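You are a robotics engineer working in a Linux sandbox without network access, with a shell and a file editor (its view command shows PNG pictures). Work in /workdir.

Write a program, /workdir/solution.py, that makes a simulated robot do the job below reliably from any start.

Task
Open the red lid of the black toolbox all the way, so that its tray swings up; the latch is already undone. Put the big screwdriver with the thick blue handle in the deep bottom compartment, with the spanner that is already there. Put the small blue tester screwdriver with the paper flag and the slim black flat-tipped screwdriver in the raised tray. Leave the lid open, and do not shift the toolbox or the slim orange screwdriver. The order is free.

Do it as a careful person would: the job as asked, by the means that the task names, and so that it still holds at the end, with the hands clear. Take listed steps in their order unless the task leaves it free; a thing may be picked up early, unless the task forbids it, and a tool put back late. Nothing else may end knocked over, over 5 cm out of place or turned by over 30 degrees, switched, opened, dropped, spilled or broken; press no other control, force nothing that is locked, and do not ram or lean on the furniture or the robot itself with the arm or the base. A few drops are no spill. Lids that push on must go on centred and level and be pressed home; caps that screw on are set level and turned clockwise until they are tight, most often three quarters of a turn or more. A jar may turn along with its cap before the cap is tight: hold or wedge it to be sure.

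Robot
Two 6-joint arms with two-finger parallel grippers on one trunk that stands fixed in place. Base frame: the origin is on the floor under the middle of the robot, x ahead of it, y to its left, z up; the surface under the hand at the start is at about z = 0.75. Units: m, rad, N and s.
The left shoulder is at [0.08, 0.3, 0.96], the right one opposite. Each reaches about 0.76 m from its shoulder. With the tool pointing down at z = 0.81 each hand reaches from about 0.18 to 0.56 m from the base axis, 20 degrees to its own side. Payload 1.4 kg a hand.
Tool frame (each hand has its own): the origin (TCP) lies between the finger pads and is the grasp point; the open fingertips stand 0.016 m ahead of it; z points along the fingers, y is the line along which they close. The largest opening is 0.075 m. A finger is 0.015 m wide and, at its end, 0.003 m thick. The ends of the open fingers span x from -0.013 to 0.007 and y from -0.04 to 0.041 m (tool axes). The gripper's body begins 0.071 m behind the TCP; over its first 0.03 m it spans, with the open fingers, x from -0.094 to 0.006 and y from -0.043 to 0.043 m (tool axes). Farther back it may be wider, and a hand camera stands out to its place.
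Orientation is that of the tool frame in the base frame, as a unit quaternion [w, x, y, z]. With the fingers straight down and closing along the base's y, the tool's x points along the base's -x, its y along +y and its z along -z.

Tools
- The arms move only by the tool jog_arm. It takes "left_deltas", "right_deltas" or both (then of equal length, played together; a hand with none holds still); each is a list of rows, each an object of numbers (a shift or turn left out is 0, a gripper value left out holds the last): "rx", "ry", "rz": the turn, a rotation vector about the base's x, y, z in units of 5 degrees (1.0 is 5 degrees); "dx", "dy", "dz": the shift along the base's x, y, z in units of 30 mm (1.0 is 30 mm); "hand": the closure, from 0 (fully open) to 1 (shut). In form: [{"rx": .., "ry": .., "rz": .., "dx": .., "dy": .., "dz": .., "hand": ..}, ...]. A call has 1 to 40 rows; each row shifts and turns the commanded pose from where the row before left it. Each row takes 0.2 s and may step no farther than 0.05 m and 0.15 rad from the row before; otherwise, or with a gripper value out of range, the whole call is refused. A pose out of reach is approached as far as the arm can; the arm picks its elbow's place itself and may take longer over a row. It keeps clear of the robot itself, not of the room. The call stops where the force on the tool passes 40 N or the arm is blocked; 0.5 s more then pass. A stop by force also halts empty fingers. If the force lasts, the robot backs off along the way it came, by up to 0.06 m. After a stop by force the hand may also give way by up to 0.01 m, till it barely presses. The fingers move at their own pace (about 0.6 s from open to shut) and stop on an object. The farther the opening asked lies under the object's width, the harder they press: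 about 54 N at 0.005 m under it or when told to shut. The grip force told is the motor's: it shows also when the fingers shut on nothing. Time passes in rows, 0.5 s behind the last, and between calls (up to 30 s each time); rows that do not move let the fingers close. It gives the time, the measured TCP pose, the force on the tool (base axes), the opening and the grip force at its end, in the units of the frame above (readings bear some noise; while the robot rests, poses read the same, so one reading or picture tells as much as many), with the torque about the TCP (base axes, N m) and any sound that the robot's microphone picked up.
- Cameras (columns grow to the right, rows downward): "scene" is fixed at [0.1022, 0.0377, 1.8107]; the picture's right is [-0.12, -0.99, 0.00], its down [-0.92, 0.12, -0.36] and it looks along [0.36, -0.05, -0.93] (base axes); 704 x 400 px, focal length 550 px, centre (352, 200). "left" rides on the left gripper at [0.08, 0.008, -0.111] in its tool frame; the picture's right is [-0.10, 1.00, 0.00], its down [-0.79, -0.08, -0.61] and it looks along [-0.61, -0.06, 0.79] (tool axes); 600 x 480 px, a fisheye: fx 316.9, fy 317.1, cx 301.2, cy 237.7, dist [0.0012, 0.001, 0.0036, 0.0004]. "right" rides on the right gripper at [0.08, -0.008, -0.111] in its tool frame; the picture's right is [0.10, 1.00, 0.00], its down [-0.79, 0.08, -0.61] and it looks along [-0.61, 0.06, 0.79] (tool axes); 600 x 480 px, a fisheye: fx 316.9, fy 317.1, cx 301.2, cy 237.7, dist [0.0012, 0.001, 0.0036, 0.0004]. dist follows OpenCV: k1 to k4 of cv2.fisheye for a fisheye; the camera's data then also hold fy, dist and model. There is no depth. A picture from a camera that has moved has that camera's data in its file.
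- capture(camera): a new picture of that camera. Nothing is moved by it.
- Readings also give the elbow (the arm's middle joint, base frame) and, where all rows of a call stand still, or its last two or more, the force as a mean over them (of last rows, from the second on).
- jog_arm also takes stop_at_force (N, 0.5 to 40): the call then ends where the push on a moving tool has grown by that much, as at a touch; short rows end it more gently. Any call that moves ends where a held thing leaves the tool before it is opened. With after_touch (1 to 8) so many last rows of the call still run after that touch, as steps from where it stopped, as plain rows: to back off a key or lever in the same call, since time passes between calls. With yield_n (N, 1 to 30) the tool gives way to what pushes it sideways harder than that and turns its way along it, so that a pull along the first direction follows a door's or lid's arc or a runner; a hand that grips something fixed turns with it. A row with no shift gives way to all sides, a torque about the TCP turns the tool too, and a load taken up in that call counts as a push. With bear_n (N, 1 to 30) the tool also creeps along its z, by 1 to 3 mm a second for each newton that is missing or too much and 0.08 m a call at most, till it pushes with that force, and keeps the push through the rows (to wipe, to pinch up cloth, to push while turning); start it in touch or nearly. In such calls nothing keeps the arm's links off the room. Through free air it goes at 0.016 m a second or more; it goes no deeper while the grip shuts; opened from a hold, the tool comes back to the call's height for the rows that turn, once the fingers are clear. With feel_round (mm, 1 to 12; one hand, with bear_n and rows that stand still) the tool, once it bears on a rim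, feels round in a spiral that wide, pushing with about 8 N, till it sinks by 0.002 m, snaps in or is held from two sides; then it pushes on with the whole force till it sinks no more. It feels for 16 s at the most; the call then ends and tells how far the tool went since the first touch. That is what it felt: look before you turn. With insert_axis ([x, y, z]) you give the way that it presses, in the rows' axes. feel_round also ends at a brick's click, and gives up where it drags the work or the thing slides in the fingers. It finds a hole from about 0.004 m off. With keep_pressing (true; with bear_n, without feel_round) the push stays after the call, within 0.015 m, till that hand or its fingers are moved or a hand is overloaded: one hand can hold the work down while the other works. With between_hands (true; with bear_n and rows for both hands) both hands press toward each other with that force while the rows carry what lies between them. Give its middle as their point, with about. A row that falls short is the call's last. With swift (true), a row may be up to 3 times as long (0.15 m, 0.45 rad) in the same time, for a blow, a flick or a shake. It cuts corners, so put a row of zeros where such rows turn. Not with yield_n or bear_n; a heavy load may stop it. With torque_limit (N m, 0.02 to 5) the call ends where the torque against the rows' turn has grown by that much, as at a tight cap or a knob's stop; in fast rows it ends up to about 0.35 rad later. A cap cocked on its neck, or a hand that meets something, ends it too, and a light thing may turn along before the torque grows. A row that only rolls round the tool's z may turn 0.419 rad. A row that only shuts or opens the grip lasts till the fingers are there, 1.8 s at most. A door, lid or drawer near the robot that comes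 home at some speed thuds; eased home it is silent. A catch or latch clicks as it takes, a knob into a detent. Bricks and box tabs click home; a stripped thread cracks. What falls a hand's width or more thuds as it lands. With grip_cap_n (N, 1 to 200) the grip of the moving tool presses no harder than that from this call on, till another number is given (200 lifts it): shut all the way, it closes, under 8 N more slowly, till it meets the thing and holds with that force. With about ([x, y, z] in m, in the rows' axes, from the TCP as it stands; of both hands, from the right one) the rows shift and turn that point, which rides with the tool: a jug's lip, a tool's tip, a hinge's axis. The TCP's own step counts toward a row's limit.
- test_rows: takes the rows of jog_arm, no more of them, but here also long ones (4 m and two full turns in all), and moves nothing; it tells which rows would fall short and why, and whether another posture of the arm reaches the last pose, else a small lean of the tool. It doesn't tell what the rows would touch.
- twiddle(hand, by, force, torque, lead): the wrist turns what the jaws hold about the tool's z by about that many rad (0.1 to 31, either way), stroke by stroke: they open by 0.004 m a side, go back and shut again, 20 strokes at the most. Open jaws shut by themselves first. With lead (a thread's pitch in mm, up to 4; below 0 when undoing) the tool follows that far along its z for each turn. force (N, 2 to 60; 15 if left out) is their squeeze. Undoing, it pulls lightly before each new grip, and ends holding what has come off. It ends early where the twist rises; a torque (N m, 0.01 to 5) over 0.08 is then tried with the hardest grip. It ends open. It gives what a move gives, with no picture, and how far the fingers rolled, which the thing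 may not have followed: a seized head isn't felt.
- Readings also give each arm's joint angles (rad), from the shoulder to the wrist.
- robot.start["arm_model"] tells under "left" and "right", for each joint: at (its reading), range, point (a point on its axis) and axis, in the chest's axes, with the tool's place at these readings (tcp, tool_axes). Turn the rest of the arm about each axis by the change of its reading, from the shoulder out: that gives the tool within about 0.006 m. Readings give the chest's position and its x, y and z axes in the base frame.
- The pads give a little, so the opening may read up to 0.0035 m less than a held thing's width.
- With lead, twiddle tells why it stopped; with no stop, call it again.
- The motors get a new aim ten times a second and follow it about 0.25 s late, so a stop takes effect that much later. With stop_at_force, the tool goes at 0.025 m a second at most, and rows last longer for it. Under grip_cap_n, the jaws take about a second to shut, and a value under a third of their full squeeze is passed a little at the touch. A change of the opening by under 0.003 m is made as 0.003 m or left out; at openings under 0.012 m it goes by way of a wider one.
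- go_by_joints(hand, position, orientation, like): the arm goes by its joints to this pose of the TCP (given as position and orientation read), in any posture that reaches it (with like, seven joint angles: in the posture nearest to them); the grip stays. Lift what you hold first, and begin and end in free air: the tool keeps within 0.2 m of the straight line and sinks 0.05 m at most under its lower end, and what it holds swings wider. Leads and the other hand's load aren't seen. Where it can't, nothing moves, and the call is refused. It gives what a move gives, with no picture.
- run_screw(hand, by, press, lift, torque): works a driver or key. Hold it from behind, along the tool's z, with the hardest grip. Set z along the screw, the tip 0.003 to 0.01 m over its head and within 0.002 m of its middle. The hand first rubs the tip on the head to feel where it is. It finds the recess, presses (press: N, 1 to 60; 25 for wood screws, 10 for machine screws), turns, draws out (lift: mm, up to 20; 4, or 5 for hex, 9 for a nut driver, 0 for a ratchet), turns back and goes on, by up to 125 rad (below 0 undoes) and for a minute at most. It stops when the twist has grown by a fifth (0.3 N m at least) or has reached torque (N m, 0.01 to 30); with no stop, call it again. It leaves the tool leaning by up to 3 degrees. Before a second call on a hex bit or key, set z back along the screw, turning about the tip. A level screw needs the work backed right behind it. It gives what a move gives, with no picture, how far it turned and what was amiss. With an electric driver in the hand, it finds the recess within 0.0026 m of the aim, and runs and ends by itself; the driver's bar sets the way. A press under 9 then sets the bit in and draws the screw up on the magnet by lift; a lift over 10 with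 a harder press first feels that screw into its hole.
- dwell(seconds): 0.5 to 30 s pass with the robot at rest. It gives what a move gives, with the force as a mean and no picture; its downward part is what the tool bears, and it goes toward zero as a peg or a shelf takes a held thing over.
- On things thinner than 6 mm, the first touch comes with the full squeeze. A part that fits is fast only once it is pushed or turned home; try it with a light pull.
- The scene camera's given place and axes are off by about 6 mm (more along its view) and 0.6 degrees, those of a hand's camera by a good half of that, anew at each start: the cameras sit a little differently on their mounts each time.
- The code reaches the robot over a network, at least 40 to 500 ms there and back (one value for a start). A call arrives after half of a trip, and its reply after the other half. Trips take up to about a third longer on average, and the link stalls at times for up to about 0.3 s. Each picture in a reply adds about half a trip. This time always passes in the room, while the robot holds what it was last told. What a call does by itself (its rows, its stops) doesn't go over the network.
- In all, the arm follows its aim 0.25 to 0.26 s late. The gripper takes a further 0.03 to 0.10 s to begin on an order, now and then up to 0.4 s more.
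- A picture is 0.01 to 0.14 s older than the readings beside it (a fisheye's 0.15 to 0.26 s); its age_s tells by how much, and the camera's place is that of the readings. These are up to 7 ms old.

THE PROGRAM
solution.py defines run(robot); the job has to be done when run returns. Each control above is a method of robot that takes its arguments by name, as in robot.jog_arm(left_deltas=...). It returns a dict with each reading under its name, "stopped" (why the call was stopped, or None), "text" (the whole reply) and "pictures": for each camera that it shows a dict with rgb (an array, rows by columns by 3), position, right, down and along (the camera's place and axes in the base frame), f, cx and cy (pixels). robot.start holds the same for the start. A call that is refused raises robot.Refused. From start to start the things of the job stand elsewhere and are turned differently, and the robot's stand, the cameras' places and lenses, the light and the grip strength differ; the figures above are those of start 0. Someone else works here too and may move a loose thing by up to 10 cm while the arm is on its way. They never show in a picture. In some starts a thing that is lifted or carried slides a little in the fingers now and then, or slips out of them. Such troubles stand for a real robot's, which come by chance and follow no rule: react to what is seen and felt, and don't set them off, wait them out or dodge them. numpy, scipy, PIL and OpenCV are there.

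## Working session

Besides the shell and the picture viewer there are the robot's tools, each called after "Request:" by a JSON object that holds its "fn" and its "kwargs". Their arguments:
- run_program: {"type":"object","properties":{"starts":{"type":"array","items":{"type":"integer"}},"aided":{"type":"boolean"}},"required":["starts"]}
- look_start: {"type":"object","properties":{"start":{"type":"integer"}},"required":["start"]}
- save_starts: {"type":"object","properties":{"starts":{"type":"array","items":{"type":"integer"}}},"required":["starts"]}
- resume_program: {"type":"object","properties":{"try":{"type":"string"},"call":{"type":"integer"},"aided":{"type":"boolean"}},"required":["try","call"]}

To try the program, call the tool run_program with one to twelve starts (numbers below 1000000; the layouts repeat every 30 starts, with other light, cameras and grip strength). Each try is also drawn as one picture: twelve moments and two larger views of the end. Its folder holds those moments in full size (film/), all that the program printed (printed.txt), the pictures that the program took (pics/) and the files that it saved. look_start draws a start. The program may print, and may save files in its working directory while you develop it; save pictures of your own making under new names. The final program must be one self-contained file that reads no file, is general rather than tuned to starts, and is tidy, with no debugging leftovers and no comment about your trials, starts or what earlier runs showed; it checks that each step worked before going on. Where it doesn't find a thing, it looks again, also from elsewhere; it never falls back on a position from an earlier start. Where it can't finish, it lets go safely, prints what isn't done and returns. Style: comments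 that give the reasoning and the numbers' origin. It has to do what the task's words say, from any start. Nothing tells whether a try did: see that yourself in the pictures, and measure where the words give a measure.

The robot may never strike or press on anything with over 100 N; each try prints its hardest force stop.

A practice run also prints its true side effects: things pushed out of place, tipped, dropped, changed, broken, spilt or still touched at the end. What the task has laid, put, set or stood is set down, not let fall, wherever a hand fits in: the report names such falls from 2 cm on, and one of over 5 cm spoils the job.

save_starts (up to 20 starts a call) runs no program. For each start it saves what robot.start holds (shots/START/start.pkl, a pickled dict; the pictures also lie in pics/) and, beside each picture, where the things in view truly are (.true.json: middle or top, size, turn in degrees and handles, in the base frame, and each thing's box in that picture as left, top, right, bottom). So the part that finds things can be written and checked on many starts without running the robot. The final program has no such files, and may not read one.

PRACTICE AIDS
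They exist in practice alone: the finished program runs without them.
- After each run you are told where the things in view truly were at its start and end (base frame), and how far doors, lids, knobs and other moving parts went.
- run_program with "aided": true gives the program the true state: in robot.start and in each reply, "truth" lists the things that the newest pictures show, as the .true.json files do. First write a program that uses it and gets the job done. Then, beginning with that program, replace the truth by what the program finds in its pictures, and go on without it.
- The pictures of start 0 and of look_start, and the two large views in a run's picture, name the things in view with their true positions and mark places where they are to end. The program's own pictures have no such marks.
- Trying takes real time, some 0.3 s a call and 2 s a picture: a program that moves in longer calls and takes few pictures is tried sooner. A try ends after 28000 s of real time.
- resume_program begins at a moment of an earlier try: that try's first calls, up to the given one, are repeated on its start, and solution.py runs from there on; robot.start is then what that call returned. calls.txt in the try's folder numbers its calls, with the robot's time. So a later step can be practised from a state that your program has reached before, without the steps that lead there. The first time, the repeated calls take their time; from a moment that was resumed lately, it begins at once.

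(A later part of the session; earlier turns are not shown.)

```bash
cd /workdir && cat src/a_geometry.py src/b_vision.py
```

```text
"""Opens the toolbox and stows three screwdrivers in it.

The arms' readings are off by millimetres and degrees, and the box is so light that a finger drags it. So the box
itself serves as the calibration target: every picture of it refines one estimate of the box's place and of the arms'
and cameras' errors. Grasps, places and paths are then planned against a model of the box and the hands.

Lengths are in metres and angles in radians, except in tables that are marked as mm.
"""
from contextlib import suppress
from copy import copy
from dataclasses import dataclass
from itertools import product

import cv2
import numpy as np
from scipy.interpolate import BSpline
from scipy.ndimage import map_coordinates
from scipy.optimize import minimize
from scipy.spatial import ConvexHull
from scipy.spatial.transform import Rotation

MM, DEG = 0.001, np.pi / 180
TABLE = 0.75
UP = np.array([0.0, 0.0, 1.0])


class Setback(Exception):
    """A step did not work out; the job goes on with a fresh look."""


# ---------------------------------------------------------------------------------------------------------- geometry
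# These helpers take single values or stacks of them alike.

def turn(axis, angle):
    """Rotation about the x (0), y (1) or z (2) axis."""
    i, j = (axis + 1) % 3, (axis + 2) % 3
    R = np.zeros(np.shape(angle) + (3, 3))
    R[..., axis, axis] = 1
    R[..., i, i] = R[..., j, j] = np.cos(angle)
    R[..., j, i] = np.sin(angle)
    R[..., i, j] = -np.sin(angle)
    return R


def spin(vector):
    return Rotation.from_rotvec(vector).as_matrix()


def rotvec(R):
    return Rotation.from_matrix(R).as_rotvec()


def apply(R, v):
    return (R @ np.asarray(v)[..., None])[..., 0]


def vec(*parts):
    """Joins components, single or stacked, into vectors."""
    return np.stack(np.broadcast_arrays(*parts), -1).astype(float)


def norm(v):
    return np.sqrt((v * v).sum(-1))


def unit(v):
    return v / (norm(v)[..., None] + 1e-12)


def over(x):
    """The part of x that lies above zero."""
    return np.maximum(x, 0)


def from_segment(point, a, b):
    share = np.clip(((point - a) * (b - a)).sum(-1) / (norm(b - a) ** 2 + 1e-12), 0, 1)
    return norm(a + share[..., None] * (b - a) - point)


def lowest(cost, low, high, starts, rounds=40):
    """Minimises a cost that takes a stack of parameter rows, from each start. Returns (cost, parameters)."""
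    low, span = np.asarray(low, float), np.asarray(high, float) - low
    probe = np.vstack([np.zeros(len(low)), 1e-4 * np.eye(len(low))])

    def with_slope(u):
        c = cost(low + (u + probe) * span)
        return c[0], (c[1:] - c[0]) / 1e-4

    fits = [minimize(with_slope, np.clip((s - low) / (span + 1e-12), 0, 1), jac=True, method='L-BFGS-B',
                     bounds=[(0, 1)] * len(low), options={'maxiter': rounds, 'maxfun': 2 * rounds, 'ftol': 1e-4})
            for s in starts]
    best = min(fits, key=lambda fit: fit.fun)
    return best.fun, low + best.x * span


def search(cost, low, high, samples=300, keep=3):
    """The same for a cost with several valleys: starts from the best of many random samples."""
    rows = np.random.default_rng(0).uniform(low, high, (samples, len(low)))
    return lowest(cost, low, high, rows[np.argsort(cost(rows))[:keep]])


# -------------------------------------------------------------------------------------------------------- kinematics
# Link lengths and ranges are those of robot.start["arm_model"]. The joints are: swing about the vertical, shoulder
# pitch, elbow (0 is straight), wrist pitch, wrist yaw and tool roll.

SIDES = {'left': 1, 'right': -1}
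UPPER_ARM, FOREARM, NECK, KINK = 0.264, 0.2522, 0.074, 0.2402
WRIST = np.array([-0.0443, 0, -0.167])          # where the last two axes cross, in the tool frame
DOWN = np.diag([-1.0, 1.0, -1.0])               # the tool pointing straight down
JOINT_HIGH = np.array([2.0, 2.059, 2.81, 1.536, 1.45, 2.059])
JOINT_LOW = np.array([-2.0, -1.536, 0.0, -1.536, -1.45, -2.059])


def shoulder(side):
    return np.array([0.06, 0.3 * side, 0.96])


def forward(side, q):
    """Tool position and orientation for joint angles, and the places of elbow, wrist pitch and wrist."""
    a = q[..., 1]
    b = a + q[..., 2]
    c = b + KINK + q[..., 3]
    out = 0.02 + np.cumsum(vec(UPPER_ARM * np.sin(a), FOREARM * np.sin(b), NECK * np.sin(c)), -1)
    up = np.cumsum(vec(UPPER_ARM * np.cos(a), FOREARM * np.cos(b), NECK * np.cos(c)), -1)
    links = shoulder(side) + vec(out * np.cos(q[..., :1]), out * np.sin(q[..., :1]), up)
    R = turn(2, q[..., 0]) @ turn(1, c - np.pi) @ turn(0, q[..., 4]) @ turn(2, q[..., 5]) @ DOWN
    return links[..., 2, :] - R @ WRIST, R, links


def inverse(side, p, R):
    """Joint angles for a tool pose. Out of reach the elbow angle comes out negative, the more so the farther."""
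    w = p + R @ WRIST - shoulder(side)
    swing = np.arctan2(w[..., 1], w[..., 0])
    M = turn(2, -swing) @ R @ DOWN
    c = np.pi + np.arctan2(M[..., 0, 2], M[..., 2, 2])
    x = np.hypot(w[..., 0], w[..., 1]) - 0.02 - NECK * np.sin(c)
    z = w[..., 2] - NECK * np.cos(c)
    cos = (x * x + z * z - UPPER_ARM ** 2 - FOREARM ** 2) / (2 * UPPER_ARM * FOREARM)
    elbow = np.arccos(np.clip(cos, -1, 1))
    a = np.arctan2(x, z) - np.arctan2(FOREARM * np.sin(elbow), UPPER_ARM + FOREARM * np.cos(elbow))
    return vec(swing, a, elbow - np.sqrt(2 * over(cos - 1)), c - a - elbow - KINK,
               -np.arcsin(np.clip(M[..., 1, 2], -1, 1)), np.arctan2(M[..., 1, 0], M[..., 1, 1]))


def spare(q):
    """How far each joint is from its limit. For the elbow this is the reach that is left, 0.1 for each 13 mm."""
    room = np.minimum(q - JOINT_LOW, JOINT_HIGH - q)
    room[..., 2] = np.minimum(0.5 * q[..., 2] * abs(q[..., 2]), JOINT_HIGH[2] - q[..., 2])
    return room


def from_robot(points):
    """Distance to the robot's platform, shoulders and mast. Its controller keeps the hand up to 0.07 m from these."""
    platform = norm(over(abs(points - [0, 0, 0.5]) - [0.12, 0.38, 0.32]))
    shoulders = norm(vec(points[..., 0] - 0.06, abs(points[..., 1]) - 0.3, over(points[..., 2] - 0.98))) - 0.015
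    return np.minimum(np.minimum(platform, shoulders), norm(points[..., :2]) - 0.03)


def attitude(heading, pitch=0.0, lean=0.0):
    """The tool over a rod that lies along heading: pitched along the rod, and leaning about it."""
    return turn(2, heading) @ turn(0, lean) @ turn(1, -np.asarray(pitch)) @ DOWN


# ------------------------------------------------------------------------------------------------------------ shapes
# The hand, in mm in the tool frame. The body is as the robot's data sheet gives it. The fingers are wedges, measured
# in the hand cameras' pictures; each row is a section: its z, its far edge in x (the near one is at 7), its thickness.

FULL_OPENING = 0.075
FINGER = np.array([[14.5, -5, 3], [5, -13, 4], [-5, -21, 5], [-16, -28, 8], [-28, -36, 13], [-40, -43, 18],
                   [-52, -52, 22], [-65, -60, 22]]) * MM
TIP_CORNERS = np.array([[7, 0, 14.5], [-5, 0, 14.5]]) * MM
BODY_BALLS = np.array(
    [[x, y, -84, 16] for x in (-80, -56, -32, -8) for y in (-29, -10, 10, 29)]
    + [[x, y, z, 0] for x in (-94, -61, -27, 6) for y in (-43, 43) for z in (-68, -100)]
    + [[-44, 0, -125, 36], [88, 0, -121, 22]]                           # roll motor and camera
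    + [[x, 0, -125, 11] for x in (0, 20, 40, 60)]) * MM                 # the camera's stalk
CAMERA = np.array([88, 0, -121]) * MM
OUTER_BALLS = np.array([[x, y, z, 0] for x in (-94, 6) for y in (-43, 43) for z in (-68, -100)]
                       + [[88, 0, -121, 22], [0, 0, 0, 25], [-44, 0, -167, 15]]) * MM     # camera, fingers, wrist
LINK_RADIUS = 0.045


def hand_balls(opening):
    """Rows of (x, y, z, radius) that cover a hand; the fingers come first."""
    fingers = [[x, s * (opening / 2 + thick - MM), z, MM]
               for z, far, thick in FINGER for x in np.linspace(far, 7 * MM, 3) for s in (1, -1)]
    return np.vstack([fingers, BODY_BALLS])


def hand_parts(opening):
    """Corners of the convex parts that the hand's own camera sees: the two fingers and the body."""
    fingers = [[[x, s * (opening / 2 + y), z] for z, far, thick in FINGER for x in (far, 7 * MM) for y in (0, thick)]
               for s in (1, -1)]
    body = [[x, y, z] for x in (-0.094, 0.008) for y in (-0.06, 0.06) for z in (-0.063, -0.15)]
    return [np.array(part) for part in (*fingers, body)]


FINGER_BALLS = 6 * len(FINGER)

# The toolbox, in mm, measured by fitting pictures taken from several sides. Its frame stands on the table under the
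# middle of the shut lid, with x toward the hinge. Blocks are (x0, x1, y0, y1, z0, z1) and mirrored in y.
HINGE = np.array([75, 0, 95]) * MM
LID_RADIUS = 0.145                              # from the hinge to the lid's front face; the catch stands out 8 mm more
LID_OPEN = 120 * DEG
LATCH = [-92, -69, -24, 24, 48, 86]
SHUT_BLOCKS = np.array([[-70, 78, -139, 139, 0, 135], [-78, -70, -17, 17, 95, 103], LATCH]) * MM
OPEN_BLOCKS = np.array([
    [-70, -63, -139, 139, 0, 95], [61, 78, -139, 139, 0, 97], [-70, 78, 126, 139, 0, 95], LATCH,    # walls
    [-63, 61, -126, 126, 0, 4], [-8, 16, -105, 105, 0, 14],                                         # floor, spanner
    [44, 51, -128, 128, 109, 134], [116, 125, -128, 128, 109, 134], [44, 125, 120, 128, 109, 134],  # tray walls
    [47, 120, -126, 126, 109, 112], [20, 60, 126, 136, 80, 122]]) * MM                              # its floor, links
BULK = np.array([[-70, 70, -139, 139, 0, 95], [44, 125, -128, 128, 109, 134]]) * MM                 # both as if solid
LID_BLOCKS = np.array([[-64, 64, -132, 132, 124, 135], [-78, -64, -138, 138, 95, 125],              # as if shut
                       [-70, 70, 131, 138, 95, 125]]) * MM


@dataclass(frozen=True)
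class Bay:
    """A place where screwdrivers lie, in mm in the box frame."""
    floor: float
    clutter: float                              # how high what lies on the floor anyway reaches
    walls: tuple                                # their x and y ranges and their top
    middles: tuple                              # the x and y ranges in which a screwdriver's middle is laid
    skew: float                                 # the most that it is laid askew, in degrees
    lanes: tuple                                # the x at which a handle lies best

    def corners(self, z):
        return np.array([[x, y, z] for x in self.walls[0] for y in self.walls[1]]) * MM


# Behind the spanner a handle would roll under the tray. The tray takes two side by side, and has bits at its left end.
# The table counts as a bay too: a screwdriver can be set down on it to be taken anew, or by the other hand.
BOTTOM = Bay(4, 14, ((-63, 61), (-126, 126), 95), ((-50, 45), (-35, 40)), 35, (-15,))
TRAY = Bay(112, 112, ((47, 120), (-122, 122), 134), ((60, 106), (-40, 5)), 8, (73, 94))
TABLETOP = Bay(0, 0, (), ((-220, 50), (-350, 350)), 180, ())


class DistanceField:
    """Signed distance to the toolbox, shut or open, tabulated every 2.5 mm out to 80 mm from it."""
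    CELL, CORNER, CELLS = 0.0025, np.array([-0.175, 0.0, 0.0]), (182, 89, 128)

    def __init__(self, is_open):
        grid = self.CORNER + self.CELL * np.moveaxis(np.indices(self.CELLS), 0, -1)
        self.table = self.to_blocks(grid, OPEN_BLOCKS if is_open else SHUT_BLOCKS)
        if is_open:
            self.table = np.minimum(self.table, self.to_blocks(HINGE + (grid - HINGE) @ turn(1, LID_OPEN), LID_BLOCKS))

    @staticmethod
    def to_blocks(points, blocks):
        """The distance to the nearest of these blocks; inside one it is negative."""
        nearest = np.inf
        for block in blocks.reshape(-1, 3, 2):
            dx, dy, dz = (np.maximum(low - points[..., k], points[..., k] - high)
                          for k, (low, high) in enumerate(block))
            inside = np.minimum(np.maximum(np.maximum(dx, dy), dz), 0)
            nearest = np.minimum(nearest, np.sqrt(over(dx) ** 2 + over(dy) ** 2 + over(dz) ** 2) + inside)
        return nearest

    def __call__(self, points):
        cells = (vec(points[..., 0], abs(points[..., 1]), points[..., 2]) - self.CORNER) / self.CELL
        return map_coordinates(self.table, np.moveaxis(cells, -1, 0), order=1, mode='nearest')


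class Screwdriver:
    """A screwdriver's shape and, once it has been seen, its place: a bay, its middle and its tip's heading."""

    def __init__(self, name, goal, grip, sections):
        """sections: (from, to, radius, colour) in mm along its axis; grip: where on the axis it is taken."""
        self.name, self.goal, self.grip = name, goal, grip * MM
        stations = [(s, radius, colour) for a, b, radius, colour in sections for s in np.arange(a + 4, b, 8.0)]
        self.along = np.array([s[0] for s in stations]) * MM
        self.radius = np.array([s[1] for s in stations]) * MM
        self.colour = np.array([s[2] for s in stations])
        self.thickness = 2 * self.radius.max()
        self.bay = self.middle = self.heading = None
        self.score = 0.0                        # its likeness there; 0 if it was laid there and not seen since
        self.left_at = None                     # where it last left a hand
        self.before = None                      # a close view of the box without it
        self.turns = self.tries = 0             # how often it was gone for: in all, and since it was last held

    def axis(self):
        return turn(2, self.heading)[:, 0]

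    def handle(self):
        return self.middle + self.grip * self.axis()

    def ends(self):
        return self.middle + self.along[[0, -1], None] * self.axis()

    def balls(self, middle, axis):
        """Rows of (x, y, z, radius) that cover it when it lies so."""
        points = middle[..., None, :] + self.along[::2, None] * axis[..., None, :]
        return np.concatenate([points, np.broadcast_to(self.radius[::2, None], points.shape[:-1] + (1,))], -1)

    def distance(self, points):
        offset = points - self.middle
        along = np.clip(offset @ self.axis(), self.along[0], self.along[-1])
        return norm(offset - along[..., None] * self.axis()) - np.interp(along, self.along, self.radius)


def screwdrivers():
    """Measured in pictures from above. They are taken by the handle, as near their balance point as it is thick."""
    return [
        Screwdriver('the big blue screwdriver', BOTTOM, -38,
                    [(-79, -31, 12.5, 'blue'), (-31, -15, 11, 'blue'), (-15, 9, 9, 'blue'), (9, 79, 2.3, 'metal')]),
        Screwdriver('the slim black screwdriver', TRAY, -26, [(-67, 3, 5.2, 'black'), (3, 67, 1.7, 'metal')]),
        Screwdriver('the blue tester', TRAY, -34,
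                    [(-68, -60, 6.5, 'orange'), (-58, -18, 7, 'blue'), (-18, 6, 4.5, 'blue'), (20, 52, 3, 'blue'),
                     (52, 68, 1.3, 'metal')]),
        Screwdriver('the orange screwdriver', None, -26, [(-68, 2, 5.2, 'orange'), (2, 68, 1.7, 'metal')])]


# ------------------------------------------------------------------------------------------------------------ vision
< truncated lines 314-422 >
...        # clear from a fifth more light on, which is above the grain
            clear = np.log((6 - after) / (6 - before)) / 0.17
        clear *= (chroma[:, 2 * half:] < 0.42) * (abs(steps[half:-half]) <= reach[:, None])
        best, rows = clear.argmax(1), np.arange(len(pixels))
        # The area under the step places the edge to a fraction of a pixel, however blurred it is.
        step = level[rows[:, None], best[:, None] + np.arange(2 * half + 1)]
        high, low = step[:, :2].mean(1)[:, None], step[:, -2:].mean(1)[:, None]
        area = np.clip((step - low) / np.maximum(high - low, 1e-3), 0, 1).sum(1)
        hits = pixels + (steps[best + half] + (area - half - 0.5) / 2)[:, None] * normals
        return hits, (clear[rows, best] > 1) & (abs(steps[best + half]) < reach - 0.5) & self.shows(hits)


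def fit_edges(view, place, edges, guess, covariance, slack):
    """Fits parameters, known beforehand as guess and covariance, so that a model's outline meets the picture's edges.

    place(x) puts the view in the model's frame. edges(slack) gives model points, the pixels found for them, the normals
    there and how many were looked for. Returns x, its covariance, and the number and share of the points that fit.
    """
    x, prior = guess.copy(), np.linalg.inv(covariance)
    for slack in np.geomspace(slack, 0.0008, 7):
        place(x)
        points, hits, normals, sought = edges(slack)
        if len(points) < 10:
            return guess, covariance, 0, 0.0
        noise = np.hypot(0.7, 0.0005 * view.lens['f'] / norm(points - view.eye))    # the model is good to half a mm
        scale, misses = np.maximum(noise, view.span(points, slack) / 5), []
        for nudge in np.vstack([0 * x, 1e-6 * np.eye(len(x))]):
            place(x + nudge)
            misses.append(((view.project(points) - hits) * normals).sum(-1))
        miss, slope, step = misses[0], (np.array(misses[1:]) - misses[0]).T / 1e-6, 0 * x
        for widen in (3, 2, 1.5, 1, 1, 1):
            # Cauchy weights; neighbouring points share the model's faults, so each counts as three times as noisy.
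            weight = 1 / (1 + ((miss + slope @ step) / (scale * widen)) ** 2) / (3 * scale) ** 2
            known = slope.T @ (weight[:, None] * slope) + prior
            step = np.linalg.solve(known, -slope.T @ (weight * miss) - prior @ (x - guess))
        x = x + step
    good = int((abs(miss + slope @ step) < 2 * noise).sum())
    return x, np.linalg.inv(known), good, good / sought


class Solid:
    """A convex part of the toolbox, stacked from rounded rectangles: (half size in x, in y, corner radius, z) in mm."""

    def __init__(self, red, rings, x=0.0, swing=0.0):
        arc = np.arange(4)[:, None] * np.pi / 2 + np.linspace(0, np.pi / 2, 5)
        sx, sy = np.array([[1], [-1], [-1], [1]]), np.array([[1], [1], [-1], [-1]])
        corners = np.vstack([vec(x + sx * (a - r) + r * np.cos(arc), sy * (b - r) + r * np.sin(arc), z).reshape(-1, 3)
                             for a, b, r, z in rings]) * MM
        corners = HINGE + (corners - HINGE) @ turn(1, swing).T
        hull = ConvexHull(corners)
        edges = [(f, g, *np.delete(hull.simplices[f], k)) for f, others in enumerate(hull.neighbors)
                 for k, g in enumerate(others) if g > f]
        self.red, self.planes, self.corners = red, hull.equations, corners
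        self.faces, self.ends = np.array(edges)[:, :2], corners[np.array(edges)[:, 2:]]

    def outline(self, eye, spacing):
        """Points on its outline as seen from eye, spacing radians apart, with their tangents and outward directions."""
        facing = (self.planes[:, :3] @ eye + self.planes[:, 3] > 0)[self.faces]
        a, b = np.moveaxis(self.ends[facing[:, 0] != facing[:, 1]], 1, 0)
        reached = np.r_[0, np.cumsum(norm(unit(a - eye) - unit(b - eye)))]
        at = np.interp(np.arange(spacing / 2, reached[-1], spacing), reached, np.arange(len(reached)))
        a, b = a[at.astype(int)], b[at.astype(int)]
        outward = unit(np.cross(b - a, a - eye))
        outward *= np.sign(outward @ (eye - self.corners.mean(0)))[:, None]
        return a + (at % 1)[:, None] * (b - a), unit(b - a), outward

    def covers(self, eye, points):
        """Whether the rays from eye through these points meet it."""
        height, climb = self.planes[:, :3] @ eye + self.planes[:, 3], (points - eye) @ self.planes[:, :3].T
        meets = -height / np.where(abs(climb) < 1e-12, 1e-12, climb)
        return np.where(climb < 0, meets, 0).max(-1) < np.where(climb >= 0, meets, np.inf).min(-1)


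def box_solids(is_open):
    """The parts whose outlines show, those that cover others first."""
    lid = Solid(True, [(69.8, 137.9, 13.8, 95), (64.6, 132.7, 10.4, 119.6), (62.6, 130.7, 12.7, 123.9),
                       (56.5, 124.6, 13.3, 132.5)], swing=LID_OPEN * is_open)
    rim = Solid(False, [(69.2, 138.5, 15.1, 85.3), (69.2, 138.5, 15.1, 95)])
    body = Solid(False, [(61.9, 127.2, 15.4, 2.7), (67.3, 135, 15.9, 85.3)])
    tray = Solid(False, [(31, 124, 6, 112), (40, 128.4, 6, 133)], x=85)
    return [tray, rim, body, lid] if is_open else [lid, rim, body]


def paint(solids, eye, points):
    """What the rays through these points should show: 0 background, 1 the red lid, 2 black plastic."""
    seen = np.zeros(points.shape[:-1], int)
    for solid in solids[::-1]:
        seen[solid.covers(eye, points)] = 1 if solid.red else 2
    return seen


def box_edges(view, solids, slack):
    """The edges that the box should show and those found for them. The view is placed in the box frame."""
    found, sought, pixel = [], 0, 1 / view.lens['f']
    for solid in solids:
        points, tangents, outward = solid.outline(view.eye, (5 if 'dist' in view.lens else 3) * pixel)
        offsets = np.array([-5, -2, 2, 5])[:, None, None] * pixel * norm(points - view.eye)[:, None] * outward
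        far_in, inside, outside, far_out = paint(solids, view.eye, points + offsets)
        pixels, normals = view.normals(points, tangents, outward)
        plain = (inside == (1 if solid.red else 2)) & (inside != outside) & (far_out != inside) & view.shows(pixels)
        plain &= (far_out == outside) & (far_in == inside)
        normals[outside == 1] *= -1
        for red in (True, False):
            # Shadows make dark edges too, so a far search trusts only the red ones.
            chosen = plain & (((inside == 1) | (outside == 1)) == red) & (red or slack < 0.01)
            hits, ok = view.seek(pixels[chosen], normals[chosen], view.span(points[chosen], slack), red)
            found.append((points[chosen][ok], hits[ok], normals[chosen][ok]))
            sought += chosen.sum()
    return (*(np.vstack(part) for part in zip(*found)), sought)


def find_box(view, solids):
    """Roughly the box's x, y and heading in a picture from above, or None: by the red patch as long as the lid."""
    cell = 0.004                                # of a map at the lid's height; the lid is 0.28 m long
    grid = vec(np.arange(0.26, 1.0, cell)[None], np.arange(-0.65, 0.65, cell)[:, None], TABLE + 0.13)
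    pixels = view.project(grid)
    red = ((view.sample(view.hue, pixels) > 0.17) & view.shows(pixels)).astype(np.uint8)
    red = cv2.morphologyEx(red, cv2.MORPH_CLOSE, np.ones((5, 5), np.uint8))
    red = cv2.drawContours(red, cv2.findContours(red, cv2.RETR_EXTERNAL, cv2.CHAIN_APPROX_NONE)[0], -1, 1, -1)
    red = cv2.morphologyEx(red, cv2.MORPH_OPEN, np.ones((5, 5), np.uint8))
    patches = [contour for contour in cv2.findContours(red, cv2.RETR_EXTERNAL, cv2.CHAIN_APPROX_NONE)[0]
               if abs(max(cv2.minAreaRect(contour)[1]) * cell - 0.285) < 0.05]
    if not patches:
        return None
    patch = max(patches, key=cv2.contourArea)
    _, size, angle = cv2.minAreaRect(patch)
    heading = ((angle + 90 * (size[0] > size[1]) + 90) % 180 - 90) * DEG       # the latch is on the robot's side
    centre = grid[cv2.drawContours(0 * red, [patch], 0, 1, -1) > 0].mean(0)
    near = centre + vec(np.arange(-0.3, 0.3, 0.006)[:, None], np.arange(-0.25, 0.25, 0.006), 0).reshape(-1, 3)
    box, R = np.r_[centre[:2], TABLE], turn(2, heading)
    for _ in range(3):                          # shift the model until its red part lies where the patch does
        box += centre - near[paint(solids, (view.eye - box) @ R, (near - box) @ R) == 1].mean(0)
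    return np.r_[box[:2], heading]


# The hand cameras sit up to some millimetres off their given places, which is too much for the 8 mm catch. The outline
# of the open fingers tells where they are. These are that outline's lines for the right hand, in mm in the tool frame,
# each with its outward direction; the left hand is the mirror image.
FINGER_LINES = [([(7, -39.3, 14.5), (7, -43, -10), (7, -57.2, -46)], (0, -1, 0)),
                ([(7, 39.3, 14.5), (7, 43.1, -10), (7, 58.9, -50)], (0, 1, 0)),
                ([(-6.2, -37.5, 15), (-20.3, -37.5, -3), (-41.4, -37.5, -40)], (0, 1, 0)),
                ([(-4, 37.5, 15), (-19.4, 37.5, -3), (-43.8, 37.5, -40)], (0, -1, 0)),
                ([(7, -24, -65.2), (7, -5, -65.2)], (0, 0, 1)), ([(7, 2, -75.3), (7, 18, -75.3)], (0, 0, 1))]


def given_mount(side):
    """A hand camera's place and axes in the tool frame, as the data sheet has them."""
    return (np.array([0.0804, 0.0079 * side, -0.111]),
            np.array([[-0.0982 * side, 0.9952, 0], [-0.7871, -0.0778 * side, -0.612], [-0.609, -0.06 * side, 0.7909]]))


def find_mount(view, side):
    """The camera's true mount, from a picture of the open fingers, and how many outline points bear it out."""
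    rows = []
    for line, outward in FINGER_LINES:
        for a, b in zip(np.array(line), np.array(line[1:])):
            count = int(norm(b - a) / 2)
            rows += [(MM * (a + (b - a) * (k + 0.5) / count), unit(b - a), outward) for k in range(count)]
    points, tangents, outward = np.moveaxis(np.array(rows) * [1, -side, 1], 1, 0)
    eye, axes = given_mount(side)

    def place(x):
        view.eye, view.axes = eye + x[:3], axes @ spin(x[3:]).T

    def edges(slack):
        pixels, normals = view.normals(points, tangents, outward)
        hits, ok = view.seek(pixels, normals, view.span(points, slack), False)
        return points[ok], hits[ok], normals[ok], len(points)

    x, _, good, _ = fit_edges(view, place, edges, np.zeros(6), np.diag(np.repeat([0.005, 0.008], 3) ** 2), 0.005)
    place(x)
    return good, (view.eye, view.axes)


# A screwdriver in full view has a likeness of 0.65 to 0.9. Half hidden it has less, as have seams and dark specks.
SEEN, SURE = 0.45, 0.6


def tint(view, colour, thing, background):
    """How strongly the step in log colour from the background to a thing speaks for that colour; about 1 if it is."""
    if view.ground == 'change':                 # even black on black changes the light by a tenth
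        return (thing.mean(-1) - background.mean(-1) - 0.01) / 0.1
    step = thing - background
    bluer, darker = step[..., 2] - step[..., 0], -step.mean(-1)
    if colour == 'blue':                        # the step is larger from the brown table than from the grey box
        return (bluer - 0.15) / 0.6 if view.ground == 'table' else (bluer - 0.1) / 0.2
    if colour == 'orange':
        return -bluer / 0.5
    if colour == 'black':
        return darker / 0.5 - over(bluer - 0.45) / 0.2 - over(-bluer - 0.15) / 0.2
    return abs(darker) / 0.2                    # steel is lighter or darker, as the light falls


def likeness(view, tool, middles, axes):
    """How well the picture shows this screwdriver at each of these places; up to 1.

    Every 8 mm along it, its colour must stand out from both sides, which no shadow's edge or larger thing does.
    Beyond either end it must not.
    """
    past = np.array([0.009, 0.015])
    along = np.r_[tool.along, tool.along[0] - past, tool.along[-1] + past]
    radius, wanted = (np.r_[values, values[[1, 1, -1, -1]]] for values in (tool.radius, tool.colour))
    points = middles[:, None] + along[:, None] * axes[:, None]
    rays = points - view.eye
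    pad = np.maximum(0.003, 1.8 * norm(rays) / view.lens['f'])
    lanes = np.stack(np.broadcast_arrays(-radius - pad, radius + pad, -0.6 * radius, 0.6 * radius))
    pixels = view.project(points + lanes[..., None] * unit(np.cross(axes[:, None], rays)))
    colours, shown = view.sample(view.log, pixels), view.shows(pixels).all(0)
    marks = np.zeros(shown.shape)
    for colour in set(wanted):
        part = colours[:, :, wanted == colour]
        marks[:, wanted == colour] = np.tanh(over(tint(view, colour, part[2:], part[:2])).min(0))
    marks[:, -4:] *= -1
    marks = np.where(shown, marks, np.r_[np.full(len(along) - 4, 0.35), np.zeros(4)])   # hidden parts say little
    weight = np.where(wanted == 'metal', 0.5, 1.0)      # steel has no colour of its own
    return marks @ weight / weight[:-4].sum()


def spot(view, tool, bay, centre, reach):
    """The best match (likeness, middle, heading) with the handle within reach of centre, on that bay's floor."""
    cell = 0.003
    span = np.arange(-reach, reach, cell)
    grid = vec(centre[0] + span[:, None], centre[1] + span, TABLE + bay.floor * MM + tool.thickness / 2)
    pixels = view.project(grid)
    flat = view.sample(view.log, pixels)        # a map of the floor; seeds are where the handle's colour stands out
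    stands_out = tint(view, tool.colour[3], flat, cv2.medianBlur((over(flat) * 45).astype(np.uint8), 23) / 45)
    stands_out = cv2.GaussianBlur(stands_out, (0, 0), tool.thickness / cell / 4) * view.shows(pixels)
    ridge = (stands_out > 0.35) & (stands_out > 0.85 * cv2.dilate(stands_out, np.ones((3, 3), np.uint8)))
    ridge &= np.indices(ridge.shape).sum(0) % 2 == 0
    if not ridge.any():
        return 0.0, None, None
    seeds = grid[ridge][np.argsort(-stands_out[ridge])[:500]]

    def rate(handles):
        axes = turn(2, handles[:, 3])[..., 0]
        middles = handles[:, :3] - tool.grip * axes
        return likeness(view, tool, middles, axes), middles

    def match(headings):
        """Ever fewer of the best places are kept, and tried again ever closer by."""
        rows, random = np.array([[*seed, heading] for seed in seeds for heading in headings]), np.random.default_rng(0)
        for keep, scatter in ((60, 1.0), (30, 0.7), (12, 0.4), (6, 0.2), (3, 0.1)):
            best = rows[np.argsort(-rate(rows)[0])[:keep]]
            rows = np.vstack([best, np.repeat(best, 1200 // keep, 0)])
            rows[keep:] += scatter * random.normal(size=rows[keep:].shape) * [0.003, 0.003, 0, 3 * DEG]
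        scores, middles = rate(rows)
        return scores.max(), middles[scores.argmax()], rows[scores.argmax(), 3]

    # A handle fits either way round, and coarse headings may miss the thin shaft: the reverse gets a finer try.
    first = match(np.arange(0, 360, 10) * DEG)
    return max(first, match(first[2] + np.arange(172, 190, 2) * DEG), key=lambda found: found[0])
```

```bash
cd /workdir && sed -n 1,112p src/b_vision.py
```

```text
# ------------------------------------------------------------------------------------------------------------ vision

class View:
    """A picture with its lens. eye and axes (rows: right, down, along) say where it was taken from."""

    def __init__(self, picture, arm):
        self.lens, self.arm, self.ground = picture, arm, 'table'
        self.shows_box = self.fits = False                          # where expected; enough of it to measure by
        self.reading = arm and arm.reading()
        self.given = np.array(picture['position']), np.array([picture[k] for k in ('right', 'down', 'along')])
        self.eye, self.axes = self.given
        self.estimate = None                                        # World's x by which it was placed
        rgb = cv2.GaussianBlur(picture['rgb'].astype(np.float32), (0, 0), 0.8)
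        other = rgb[..., 1:].max(-1)
        self.redness = rgb[..., 0] - 1.25 * other                   # linear, so that an edge lies at its half height
        self.chroma = (rgb[..., 0] - other) / (rgb[..., 0] + 6)     # lid over 0.45, table under 0.3, in sun or shade
        yellow = abs(rgb[..., 1] - rgb[..., 2]) / (rgb[..., 0] + 6)
        self.hue = self.chroma - yellow                             # the lid's rim over 0.25, any wood under 0.1
        self.grey = rgb.mean(-1)
        self.log = np.log(rgb + 6)                                  # a shadow shifts all three alike; 6 damps the grain
        self.free = np.zeros(self.grey.shape, np.uint8)             # where neither the robot nor the frame is
        self.free[4:-4, 4:-4] = 1
        if 'dist' in picture:                                       # a fisheye's picture fades out at 60 degrees
            rows, columns = np.indices(self.free.shape)
            self.free[np.hypot(columns - picture['cx'], rows - picture['cy']) > 1.05 * picture['f']] = 0

    def project(self, points):
        """The pixels of these points, by OpenCV's fisheye model for a hand camera and as a pinhole's otherwise."""
        c, lens = (points - self.eye) @ self.axes.T, self.lens
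        off = np.hypot(c[..., 0], c[..., 1]) + 1e-12
        if 'dist' in lens:
            angle = np.arctan2(off, c[..., 2])
            scale = angle * np.polyval([*lens['dist'][::-1], 1], angle ** 2) / off
        else:
            scale = 1 / np.maximum(c[..., 2], 1e-3)
        return [lens['cx'], lens['cy']] + scale[..., None] * c[..., :2] * [lens['f'], lens.get('fy', lens['f'])]

    @staticmethod
    def sample(image, pixels, order=1):
        if image.ndim == 3:
            return np.stack([View.sample(channel, pixels, order) for channel in np.moveaxis(image, -1, 0)], -1)
        return map_coordinates(image, np.moveaxis(pixels[..., ::-1], -1, 0), order=order, mode='nearest')

    def shows(self, pixels):
        return self.sample(self.free, pixels, 0) > 0

    def silhouette(self, corners, pad):
        """A mask of the convex hull of these points, with pad pixels round it."""
        steps = np.linspace(0, 1, 5)[:, None, None, None]
        pixels = self.project(corners[:, None] + steps * (corners - corners[:, None])).reshape(-1, 2)
        hull = cv2.convexHull(np.clip(pixels, -3000, 3000).astype(np.int32))
        return cv2.polylines(cv2.fillConvexPoly(0 * self.free, hull, 1), [hull], True, 1, 2 * pad + 1)

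    def hide(self, corners, pad):
        self.free = self.free & (1 - self.silhouette(corners, pad))

    def through(self, corners, pad):
        """The part of the view that is seen through the hull of these points."""
        part = copy(self)
        part.free = self.free & self.silhouette(corners, pad)
        return part

    def since(self, earlier, warp):
        """What differs from an earlier view, laid on this one by warp, by more than a pixel's shift explains."""
        change, brush, size = copy(self), np.ones((3, 3), np.uint8), self.free.shape[::-1]
        before = cv2.warpPerspective(earlier.log, warp, size, flags=cv2.INTER_CUBIC)
        before += np.median(self.log - before, (0, 1))              # the exposure may differ
        change.log = abs(self.log - np.clip(self.log, cv2.erode(before, brush), cv2.dilate(before, brush)))
        change.free, change.ground = self.free & cv2.warpPerspective(earlier.free, warp, size), 'change'
        return change

    def hide_off_table(self, points):
        """Hides what has another hue than most of these points, by over 0.14, unless it is narrower than 40 mm."""
        hue, pixels = cv2.blur(self.log[..., ::2] - self.log[..., 1:2], (5, 5)), self.project(points)
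        if self.shows(pixels).any():
            table = (norm(hue - np.median(self.sample(hue, pixels)[self.shows(pixels)], 0)) < 0.14) | (self.free == 0)
            table = cv2.morphologyEx(table.astype(np.uint8), cv2.MORPH_OPEN, np.ones((5, 5), np.uint8))
            size = int(0.04 * self.lens['f'] / (self.eye[2] - TABLE)) | 1
            round_brush = cv2.getStructuringElement(cv2.MORPH_ELLIPSE, (size, size))
            self.free = self.free & cv2.morphologyEx(table, cv2.MORPH_CLOSE, round_brush)

    def hide_tool(self, tool):
        self.hide(tool.ends(), int(0.6 * tool.thickness * self.lens['f'] / norm(tool.middle - self.eye)) + 1)

    def normals(self, points, tangents, outward):
        """Pixels of points on an outline, and its outward normals there."""
        pixels = self.project(points)
        t = unit(self.project(points + 1e-4 * tangents) - pixels)
        n = vec(t[:, 1], -t[:, 0])
        return pixels, n * np.sign((n * (self.project(points + 1e-4 * outward) - pixels)).sum(-1))[:, None]

    def span(self, points, slack):
        """By how many pixels these points may be off, if the camera is off by slack and by 1 degree for each 5 mm."""
        return self.lens['f'] * slack * (3.5 + 1 / norm(points - self.eye))

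    def seek(self, pixels, normals, reach, red):
        """The clearest edge within reach along each normal: from red to not red, or from dark to lighter."""
        if not len(pixels):
            return pixels, np.zeros(0, bool)
        reach, half = np.clip(reach, 4, 60), 6
        steps = np.arange(-reach.max() - 3, reach.max() + 3.5, 0.5)
        across = np.array([-1.5, 0, 1.5])[:, None, None, None] * vec(normals[:, 1], -normals[:, 0])[:, None]
        lines = pixels[:, None] + steps[:, None] * normals[:, None] + across
        chroma = self.sample(self.chroma, lines).mean(0)
        level = self.sample(self.redness if red else -self.grey, lines).mean(0)
        before, after = level[:, half - 3:-half - 3], level[:, half + 3:3 - half]
        if red:                                 # clear from 4 grey levels on, if the redness falls by over half
            falls = level[:, 2 * half:] < 0.4 * level[:, :-2 * half]
            clear = (before - after) / 4 * (chroma[:, :-2 * half] > 0.38) * falls
        else:                                   # clear from a fifth more light on, which is above the grain
            clear = np.log((6 - after) / (6 - before)) / 0.17
        clear *= (chroma[:, 2 * half:] < 0.42) * (abs(steps[half:-half]) <= reach[:, None])
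```

```bash
cd /workdir && cat src/c_robot.py
```

```text
# --------------------------------------------------------------------------------------------------------- the robot

# The joints' errors: a part that stays, and a part that changes with posture and load. Together they give the
# "some millimetres and 2 to 6 degrees" of the data sheet.
FIXED_ERROR = np.array([15, 15, 20, 30, 30, 30]) * 1e-3
LOOSE_ERROR = np.array([3, 6, 8, 8, 7, 7]) * 1e-3
FRICTION = np.array([3, 29, 5, 4, 5, 4]) * 1e-3         # by how much each joint trails; the shoulder per metre of reach


class Arm:
    """One arm. Its postures are true joint angles: the readings plus the errors that World has estimated."""

    def __init__(self, world, name, slot):
        self.world, self.name, self.side = world, name, SIDES[name]
        self.fixed, self.loose = slice(slot, slot + 6), slice(slot + 6, slot + 12)
        self.mount, self.mount_support = given_mount(self.side), 0
        self.aim = self.read_pose()
        self.tool = self.hold = None                    # what it holds, and how
        self.is_aside = self.knows_box = False
        self.barred = []                                # readings that the robot's controller did not go to

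    def read(self, key):
        return np.array(self.world.reply[f'{self.name}_{key}'])

    def read_pose(self):
        return self.read('position'), Rotation.from_quat(np.roll(self.read('orientation'), -1)).as_matrix()

    def reading(self):
        return inverse(self.side, *self.read_pose())

    def error(self, x=None):
        x = self.world.x if x is None else x
        return x[self.fixed] + x[self.loose]

    def posture(self):
        return self.reading() + self.error()

    def pose(self):
        return forward(self.side, self.posture())[:2]

    def joints(self, p, R):
        return inverse(self.side, p, R)

    def opening(self):
        return float(self.read('gripper_width'))

    def holds(self):
        """Whether the opening fits the handle. The pads give by up to 3.5 mm, and the handle is waisted."""
        return 0.65 * self.tool.thickness < self.opening() < self.tool.thickness + 0.004

    def balls(self):
        hand = hand_balls(self.opening())
        return hand if self.tool is None else np.vstack([hand, self.tool.balls(*self.hold)])

    def cover(self, q, balls):
        """Centres and radii, in this posture, of these balls on the hand and of four more on the forearm and wrist."""
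        p, R, links = forward(self.side, q)
        hand = p[..., None, :] + balls[..., :3] @ np.swapaxes(R, -1, -2)
        forearm = links[..., :1, :] + np.array([[0.5], [0.75]]) * (links[..., 1:2, :] - links[..., :1, :])
        return (np.concatenate([hand, forearm, links[..., 1:, :]], -2),
                np.concatenate([balls[..., 3], np.full(balls.shape[:-2] + (4,), LINK_RADIUS)], -1))

    def strain(self, q):
        """Cost of a posture: joints near their limits, and parts so near the robot that its controller would balk."""
        q = q - self.error()
        room = spare(q)
        p, R, links = forward(self.side, q)
        elbow, wrist = links[..., 0, :], links[..., 1, :]
        outside = from_robot(p[..., None, :] + OUTER_BALLS[:, :3] @ np.swapaxes(R, -1, -2)) - OUTER_BALLS[:, 3]
        return (((over(0.2 - room) / 0.1) ** 2 + (over(0.08 - room) / 0.015) ** 2).sum(-1)
                + (over(0.095 - from_segment(p + R @ CAMERA, elbow, wrist)) / 0.005) ** 2       # camera and forearm
                + (over(0.155 - from_segment(0, elbow[..., :2], wrist[..., :2])) / 0.006) ** 2  # mast and forearm
                + (over(0.08 - outside.min(-1)) / 0.004) ** 2                                   # hand and trunk
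                + sum(50 * np.exp(-(norm(q - barred) / 0.25) ** 2) for barred in self.barred))

    def calibrate(self, reply):
        """Measures the camera's mount in this reply's picture, and keeps the best-founded result."""
        support, mount = find_mount(View(reply['pictures'][self.name], self), self.side)
        if support > self.mount_support:
            self.mount_support, self.mount = support, mount

    def send(self, rows, **options):
        """One call of jog_arm. After a stop the robot's commanded pose is the measured one."""
        before = self.reading()
        try:
            self.world.reply = self.world.robot.jog_arm(**{f'{self.name}_deltas': rows}, **options)
            trouble = self.world.reply['stopped']
        except self.world.robot.Refused as refusal:
            trouble = str(refusal)
        self.world.forget(self, norm(self.reading() - before))
        if trouble:
            self.aim = self.read_pose()
            raise Setback(f'the {self.name} arm stopped: {trouble}')

    def follow(self, postures, free=True):
        """Goes through these postures, a row each. Unless it is free, it may be meeting something on the way."""
        expected, rows, readings = self.reading(), [], np.array(postures) - self.error()
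        if spare(readings).min() < 0:
            raise Setback(f'the {self.name} arm cannot reach that far')
        for q in readings:
            # A joint that is to move is aimed ahead by what friction makes it trail; the shoulder's grows with load.
            friction = FRICTION * [1, UPPER_ARM * np.sin(q[1]) + FOREARM * np.sin(q[1] + q[2]) + 0.05, 1, 1, 1, 1]
            aimed = q + friction * np.clip((q - expected) / 0.002, -1, 1)
            expected = np.clip(expected, aimed - friction, aimed + friction)
            p, R, _ = forward(self.side, aimed)
            step = np.r_[(p - self.aim[0]) / 0.03, rotvec(R @ self.aim[1].T) / (5 * DEG)]
            parts = int(max(norm(step[:3]), norm(step[3:])) / 1.6) + 1          # a row may have 1.67 and 1.72 units
            rows += parts * [dict(zip(('dx', 'dy', 'dz', 'rx', 'ry', 'rz'), (step / parts).tolist()))]
            self.aim = p, R
        rows.append({'dz': 0.0})                        # time to come to rest, so that a picture shows this pose
        for first in range(0, len(rows), 40):
            self.send(rows[first:first + 40])
        (p, R), (P, Q, _) = self.read_pose(), forward(self.side, expected)
        shift, twist = p - P, rotvec(R @ Q.T)
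        if max(norm(shift) / 0.025, norm(twist) / (3 * DEG)) > (1 if free else 2):      # over twice the usual sag
            self.aim = p, R                             # the robot goes on from as far as it got
            self.barred.append(readings[-1])
            raise Setback(f'the {self.name} arm did not get where it was sent')
        if free:                                        # part of what is left is sag, and will be there next time too
            self.aim = self.aim[0] + 0.3 * shift, spin(0.3 * twist) @ self.aim[1]

    def slide(self, p, R, pace=0.01, free=True):
        """Goes in a straight line, at pace metres a row."""
        p0, R0 = self.pose()
        twist = rotvec(R @ R0.T)
        share = np.linspace(0, 1, int(max(norm(p - p0), 0.2 * norm(twist)) / pace) + 2)[1:, None]
        self.follow(self.joints(p0 + share * (p - p0), spin(share * twist) @ R0), free)

    def settle(self, p, R, tolerance=0.0015):
        """Goes there, and corrects what friction leaves."""
        for _ in range(5):
            if norm(self.pose()[0] - p) < tolerance and norm(rotvec(R @ self.pose()[1].T)) < 1.5 * DEG:
                break
            self.slide(p, R)

    def set_opening(self, opening):
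        self.send([{'hand': float(np.clip(1 - opening / FULL_OPENING, 0, 1))}])

    def close_on(self, thickness):
        """The lower finger of a leaning hand rises as it closes. So it closes slowly, and the hand sinks meanwhile."""
        openings = np.linspace(self.opening(), thickness + 0.004, 5)
        sink = (openings[0] - openings[-1]) / 2 * abs(self.pose()[1][2, 1])
        self.aim = self.aim[0] - sink * UP, self.aim[1]
        self.send([{'dz': -sink / 4 / 0.03, 'hand': 1 - opening / FULL_OPENING} for opening in openings[1:].tolist()])
        self.set_opening(0)


class World:
    """What is known of the toolbox, the screwdrivers and the robot's own errors.

    x holds the box's x, y and heading, the scene camera's shift and turn, and each arm's joint errors. It is the state
    of a Kalman filter whose measurements are the box's edges in the pictures.
    """

    def __init__(self, robot):
        self.robot, self.reply = robot, robot.start
        self.x = np.zeros(33)                           # the cameras' spreads are those of the data sheet
        self.covariance = np.diag(np.r_[0.03, 0.03, 0.1, 0.006, 0.006, 0.01, [0.6 * DEG] * 3,
                                        FIXED_ERROR, LOOSE_ERROR, FIXED_ERROR, LOOSE_ERROR] ** 2)
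        self.arms = [Arm(self, 'left', 9), Arm(self, 'right', 21)]
        self.tools = screwdrivers()
        self.is_found = self.is_open = False
        self.lid_turns = 0
        self.scene = self.overview = None               # the scene camera's last view, and the bare table in it
        self.fields = {state: DistanceField(state) for state in (False, True)}
        self.solids = {state: box_solids(state) for state in (False, True)}

    def from_box(self, points):
        return np.r_[self.x[:2], TABLE] + points @ turn(2, self.x[2]).T

    def to_box(self, points):
        return (points - np.r_[self.x[:2], TABLE]) @ turn(2, self.x[2])

    def is_stowed(self, tool):
        """Whether it was seen where it belongs, with neither end out over a wall by more than a view may err: 8 mm."""
        if tool.bay != tool.goal or not tool.score:
            return False
        ends, walls = self.to_box(tool.ends())[:, :2], np.transpose(tool.goal.walls[:2]) * MM
        return bool(((ends > walls[0] - 0.008) & (ends < walls[1] + 0.008)).all())

    def adopt(self, x, covariance):
        """Takes over a refined estimate. The screwdrivers were seen together with the box, so they go along with it."""
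        places = [(tool, self.to_box(tool.middle), tool.heading - self.x[2]) for tool in self.tools if tool.bay]
        self.x, self.covariance = x, covariance
        for tool, middle, heading in places:
            tool.middle, tool.heading = self.from_box(middle), heading + x[2]

    def forget(self, arm, distance):
        """The loose errors that were learnt in one posture fade as the arm leaves it; over 0.7 rad to a third."""
        kept = np.ones(33)
        kept[arm.loose] = np.exp(-distance / 0.7)
        self.x = self.x * kept
        self.covariance = self.covariance * np.outer(kept, kept)
        self.covariance[arm.loose, arm.loose] += np.diag((1 - kept[arm.loose] ** 2) * LOOSE_ERROR ** 2)

    def doubt_box(self, distance):
        """The box may have moved by about this much."""
        self.covariance[:3, :3] += np.diag([1, 1, 16]) * distance ** 2

    def gaps(self, arm, q, balls, ignore=None, grounded=None):
        """The room round each of these balls on the hand, and round the arm.

        If the hand is grounded in a bay, its fingers are meant to touch the floor there, which then does not count.
        """
        points, radii = arm.cover(q, balls)
        local = self.to_box(points)
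        if grounded:
            local[..., :FINGER_BALLS, 2] = np.maximum(local[..., :FINGER_BALLS, 2], grounded.clutter * MM + 0.018)
        room = np.minimum(local[..., 2], self.fields[self.is_open](local))
        for tool in self.tools:
            if tool.bay and tool is not ignore:
                # To brush against one that is already in the box does no harm.
                room = np.minimum(room, tool.distance(points) + 0.006 * (tool.bay != TABLETOP))
        return room - radii

    def place(self, view, x, in_box=False):
        """Puts the view where the estimate x has its camera, in the base frame or in the box's."""
        view.estimate = x
        if view.arm is None:
            view.eye, view.axes = view.given[0] + x[3:6], view.given[1] @ spin(x[6:9]).T
        else:
            p, R, _ = forward(view.arm.side, view.reading + view.arm.error(x))
            view.eye, view.axes = p + R @ view.arm.mount[0], view.arm.mount[1] @ R.T
        if in_box:
            view.eye, view.axes = (view.eye - np.r_[x[:2], TABLE]) @ turn(2, x[2]), view.axes @ turn(2, x[2])

    def capture(self, arm=None):
        """A new picture from that arm's camera, or from the scene camera, with the robot masked out."""
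        name = arm.name if arm else 'scene'
        view = View(self.robot.capture(camera=name)['pictures'][name], arm)
        self.place(view, self.x)
        for other in self.arms:
            p, R, links = forward(other.side, other.posture())
            if other is arm:
                for part in hand_parts(arm.opening()):
                    view.hide(p + part @ R.T, 4)
            elif arm is None:
                pad = int(0.06 * view.lens['f'] / norm(view.eye - links[0]))
                for part in ([shoulder(other.side), links[0]], links[:2], [*links[1:], p, p + R @ CAMERA]):
                    view.hide(np.array(part), pad)
        return view

    def change(self, view, earlier, bay):
        """What is new on a bay's floor since an earlier view of it from about the same place."""
        corners = []
        for each in (copy(earlier), copy(view)):
            self.place(each, each.estimate, in_box=True)
            corners.append(each.project(bay.corners(bay.floor)).astype(np.float32))
        return view.since(earlier, cv2.getPerspectiveTransform(*corners))

    def fit_box(self, view, guess, is_open):
        """An arm that has not yet seen the box may be 25 mm off; any other view is good to 8 mm."""
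        slack = 0.025 if view.arm and not view.arm.knows_box else 0.008
        fit = fit_edges(view, lambda x: self.place(view, x, True),
                        lambda slack: box_edges(view, self.solids[is_open], slack), guess, self.covariance, slack)
        self.place(view, self.x)
        return fit

    def look(self, arm, enough=100):
        """A picture from the hand. If it shows enough of the box's outline as expected, that refines the estimate."""
        view = self.capture(arm)
        x, covariance, good, share = self.fit_box(view, self.x, self.is_open)
        view.shows_box = good >= 40 and share > 0.45
        view.fits = view.shows_box and good >= (enough if share < 0.8 else 50)      # a glimpse may be a shadow's edge
        if view.fits:
            self.adopt(x, covariance)
            arm.knows_box = True
            self.place(view, x)
        return view

    def sight(self, view, tool):
        """Finds a screwdriver in a close view, and tells whether it still lies where it was seen from above.

        Its place beside the box is known to 3 mm from there, so it is a landmark too, where little of the box shows.
        """
        score, middle, heading = spot(view, tool, TABLETOP, tool.handle(), 0.04)
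        if score < SEEN or np.cos(heading - tool.heading) < np.cos(12 * DEG):
            return False
        ray = view.axes @ (middle + tool.grip * turn(2, heading)[:, 0] - view.eye)
        known, own_axes = self.to_box(tool.handle()), turn(2, heading - self.x[2])[:, :2]

        def miss(x):                                    # along the handle and across it
            self.place(view, x, True)
            way = ray @ view.axes
            return (view.eye + way * (known[2] - view.eye[2]) / way[2] - known) @ own_axes

        off = miss(self.x)
        slope = np.array([miss(self.x + nudge) - off for nudge in 1e-6 * np.eye(len(self.x))]).T / 1e-6
        weight = np.linalg.inv(slope @ self.covariance @ slope.T + np.diag([0.005, 0.003]) ** 2)
        if off @ weight @ off > 5 ** 2:         # five times what the errors explain: it has been moved
            return False
        gain = self.covariance @ slope.T @ weight
        self.adopt(self.x - gain @ off, self.covariance - gain @ slope @ self.covariance)
        tool.heading = heading                  # this view places it well across the handle, but poorly along it
        tool.middle = self.from_box(known + own_axes @ (miss(self.x) * [0.5, 1])) - tool.grip * tool.axis()
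        return True

    def recognise_box(self, view):
        """Seeks the box afresh in a view from above, both shut and open. The wrong model misses most of its edges."""
        self.doubt_box(0.02)
        fits = []
        for is_open in (False, True):
            for box in (find_box(view, self.solids[is_open]), self.x[:3] if self.is_found else None):
                if box is not None:
                    x, covariance, good, share = self.fit_box(view, np.r_[box, self.x[3:]], is_open)
                    if good >= 70 and share > 0.55:
                        fits.append((good * share, x, covariance, is_open))
        if fits:
            _, x, covariance, self.is_open = max(fits, key=lambda fit: fit[0])
            self.adopt(x, covariance)
            self.place(view, x)
            self.is_found = True
        return bool(fits)

    def hide_box(self, view):
        for solid in self.solids[self.is_open]:
            view.hide(self.from_box(solid.corners), 3)
        view.hide(self.from_box(np.array(list(product(*np.reshape(LATCH, (3, 2))))) * MM), 3)
```

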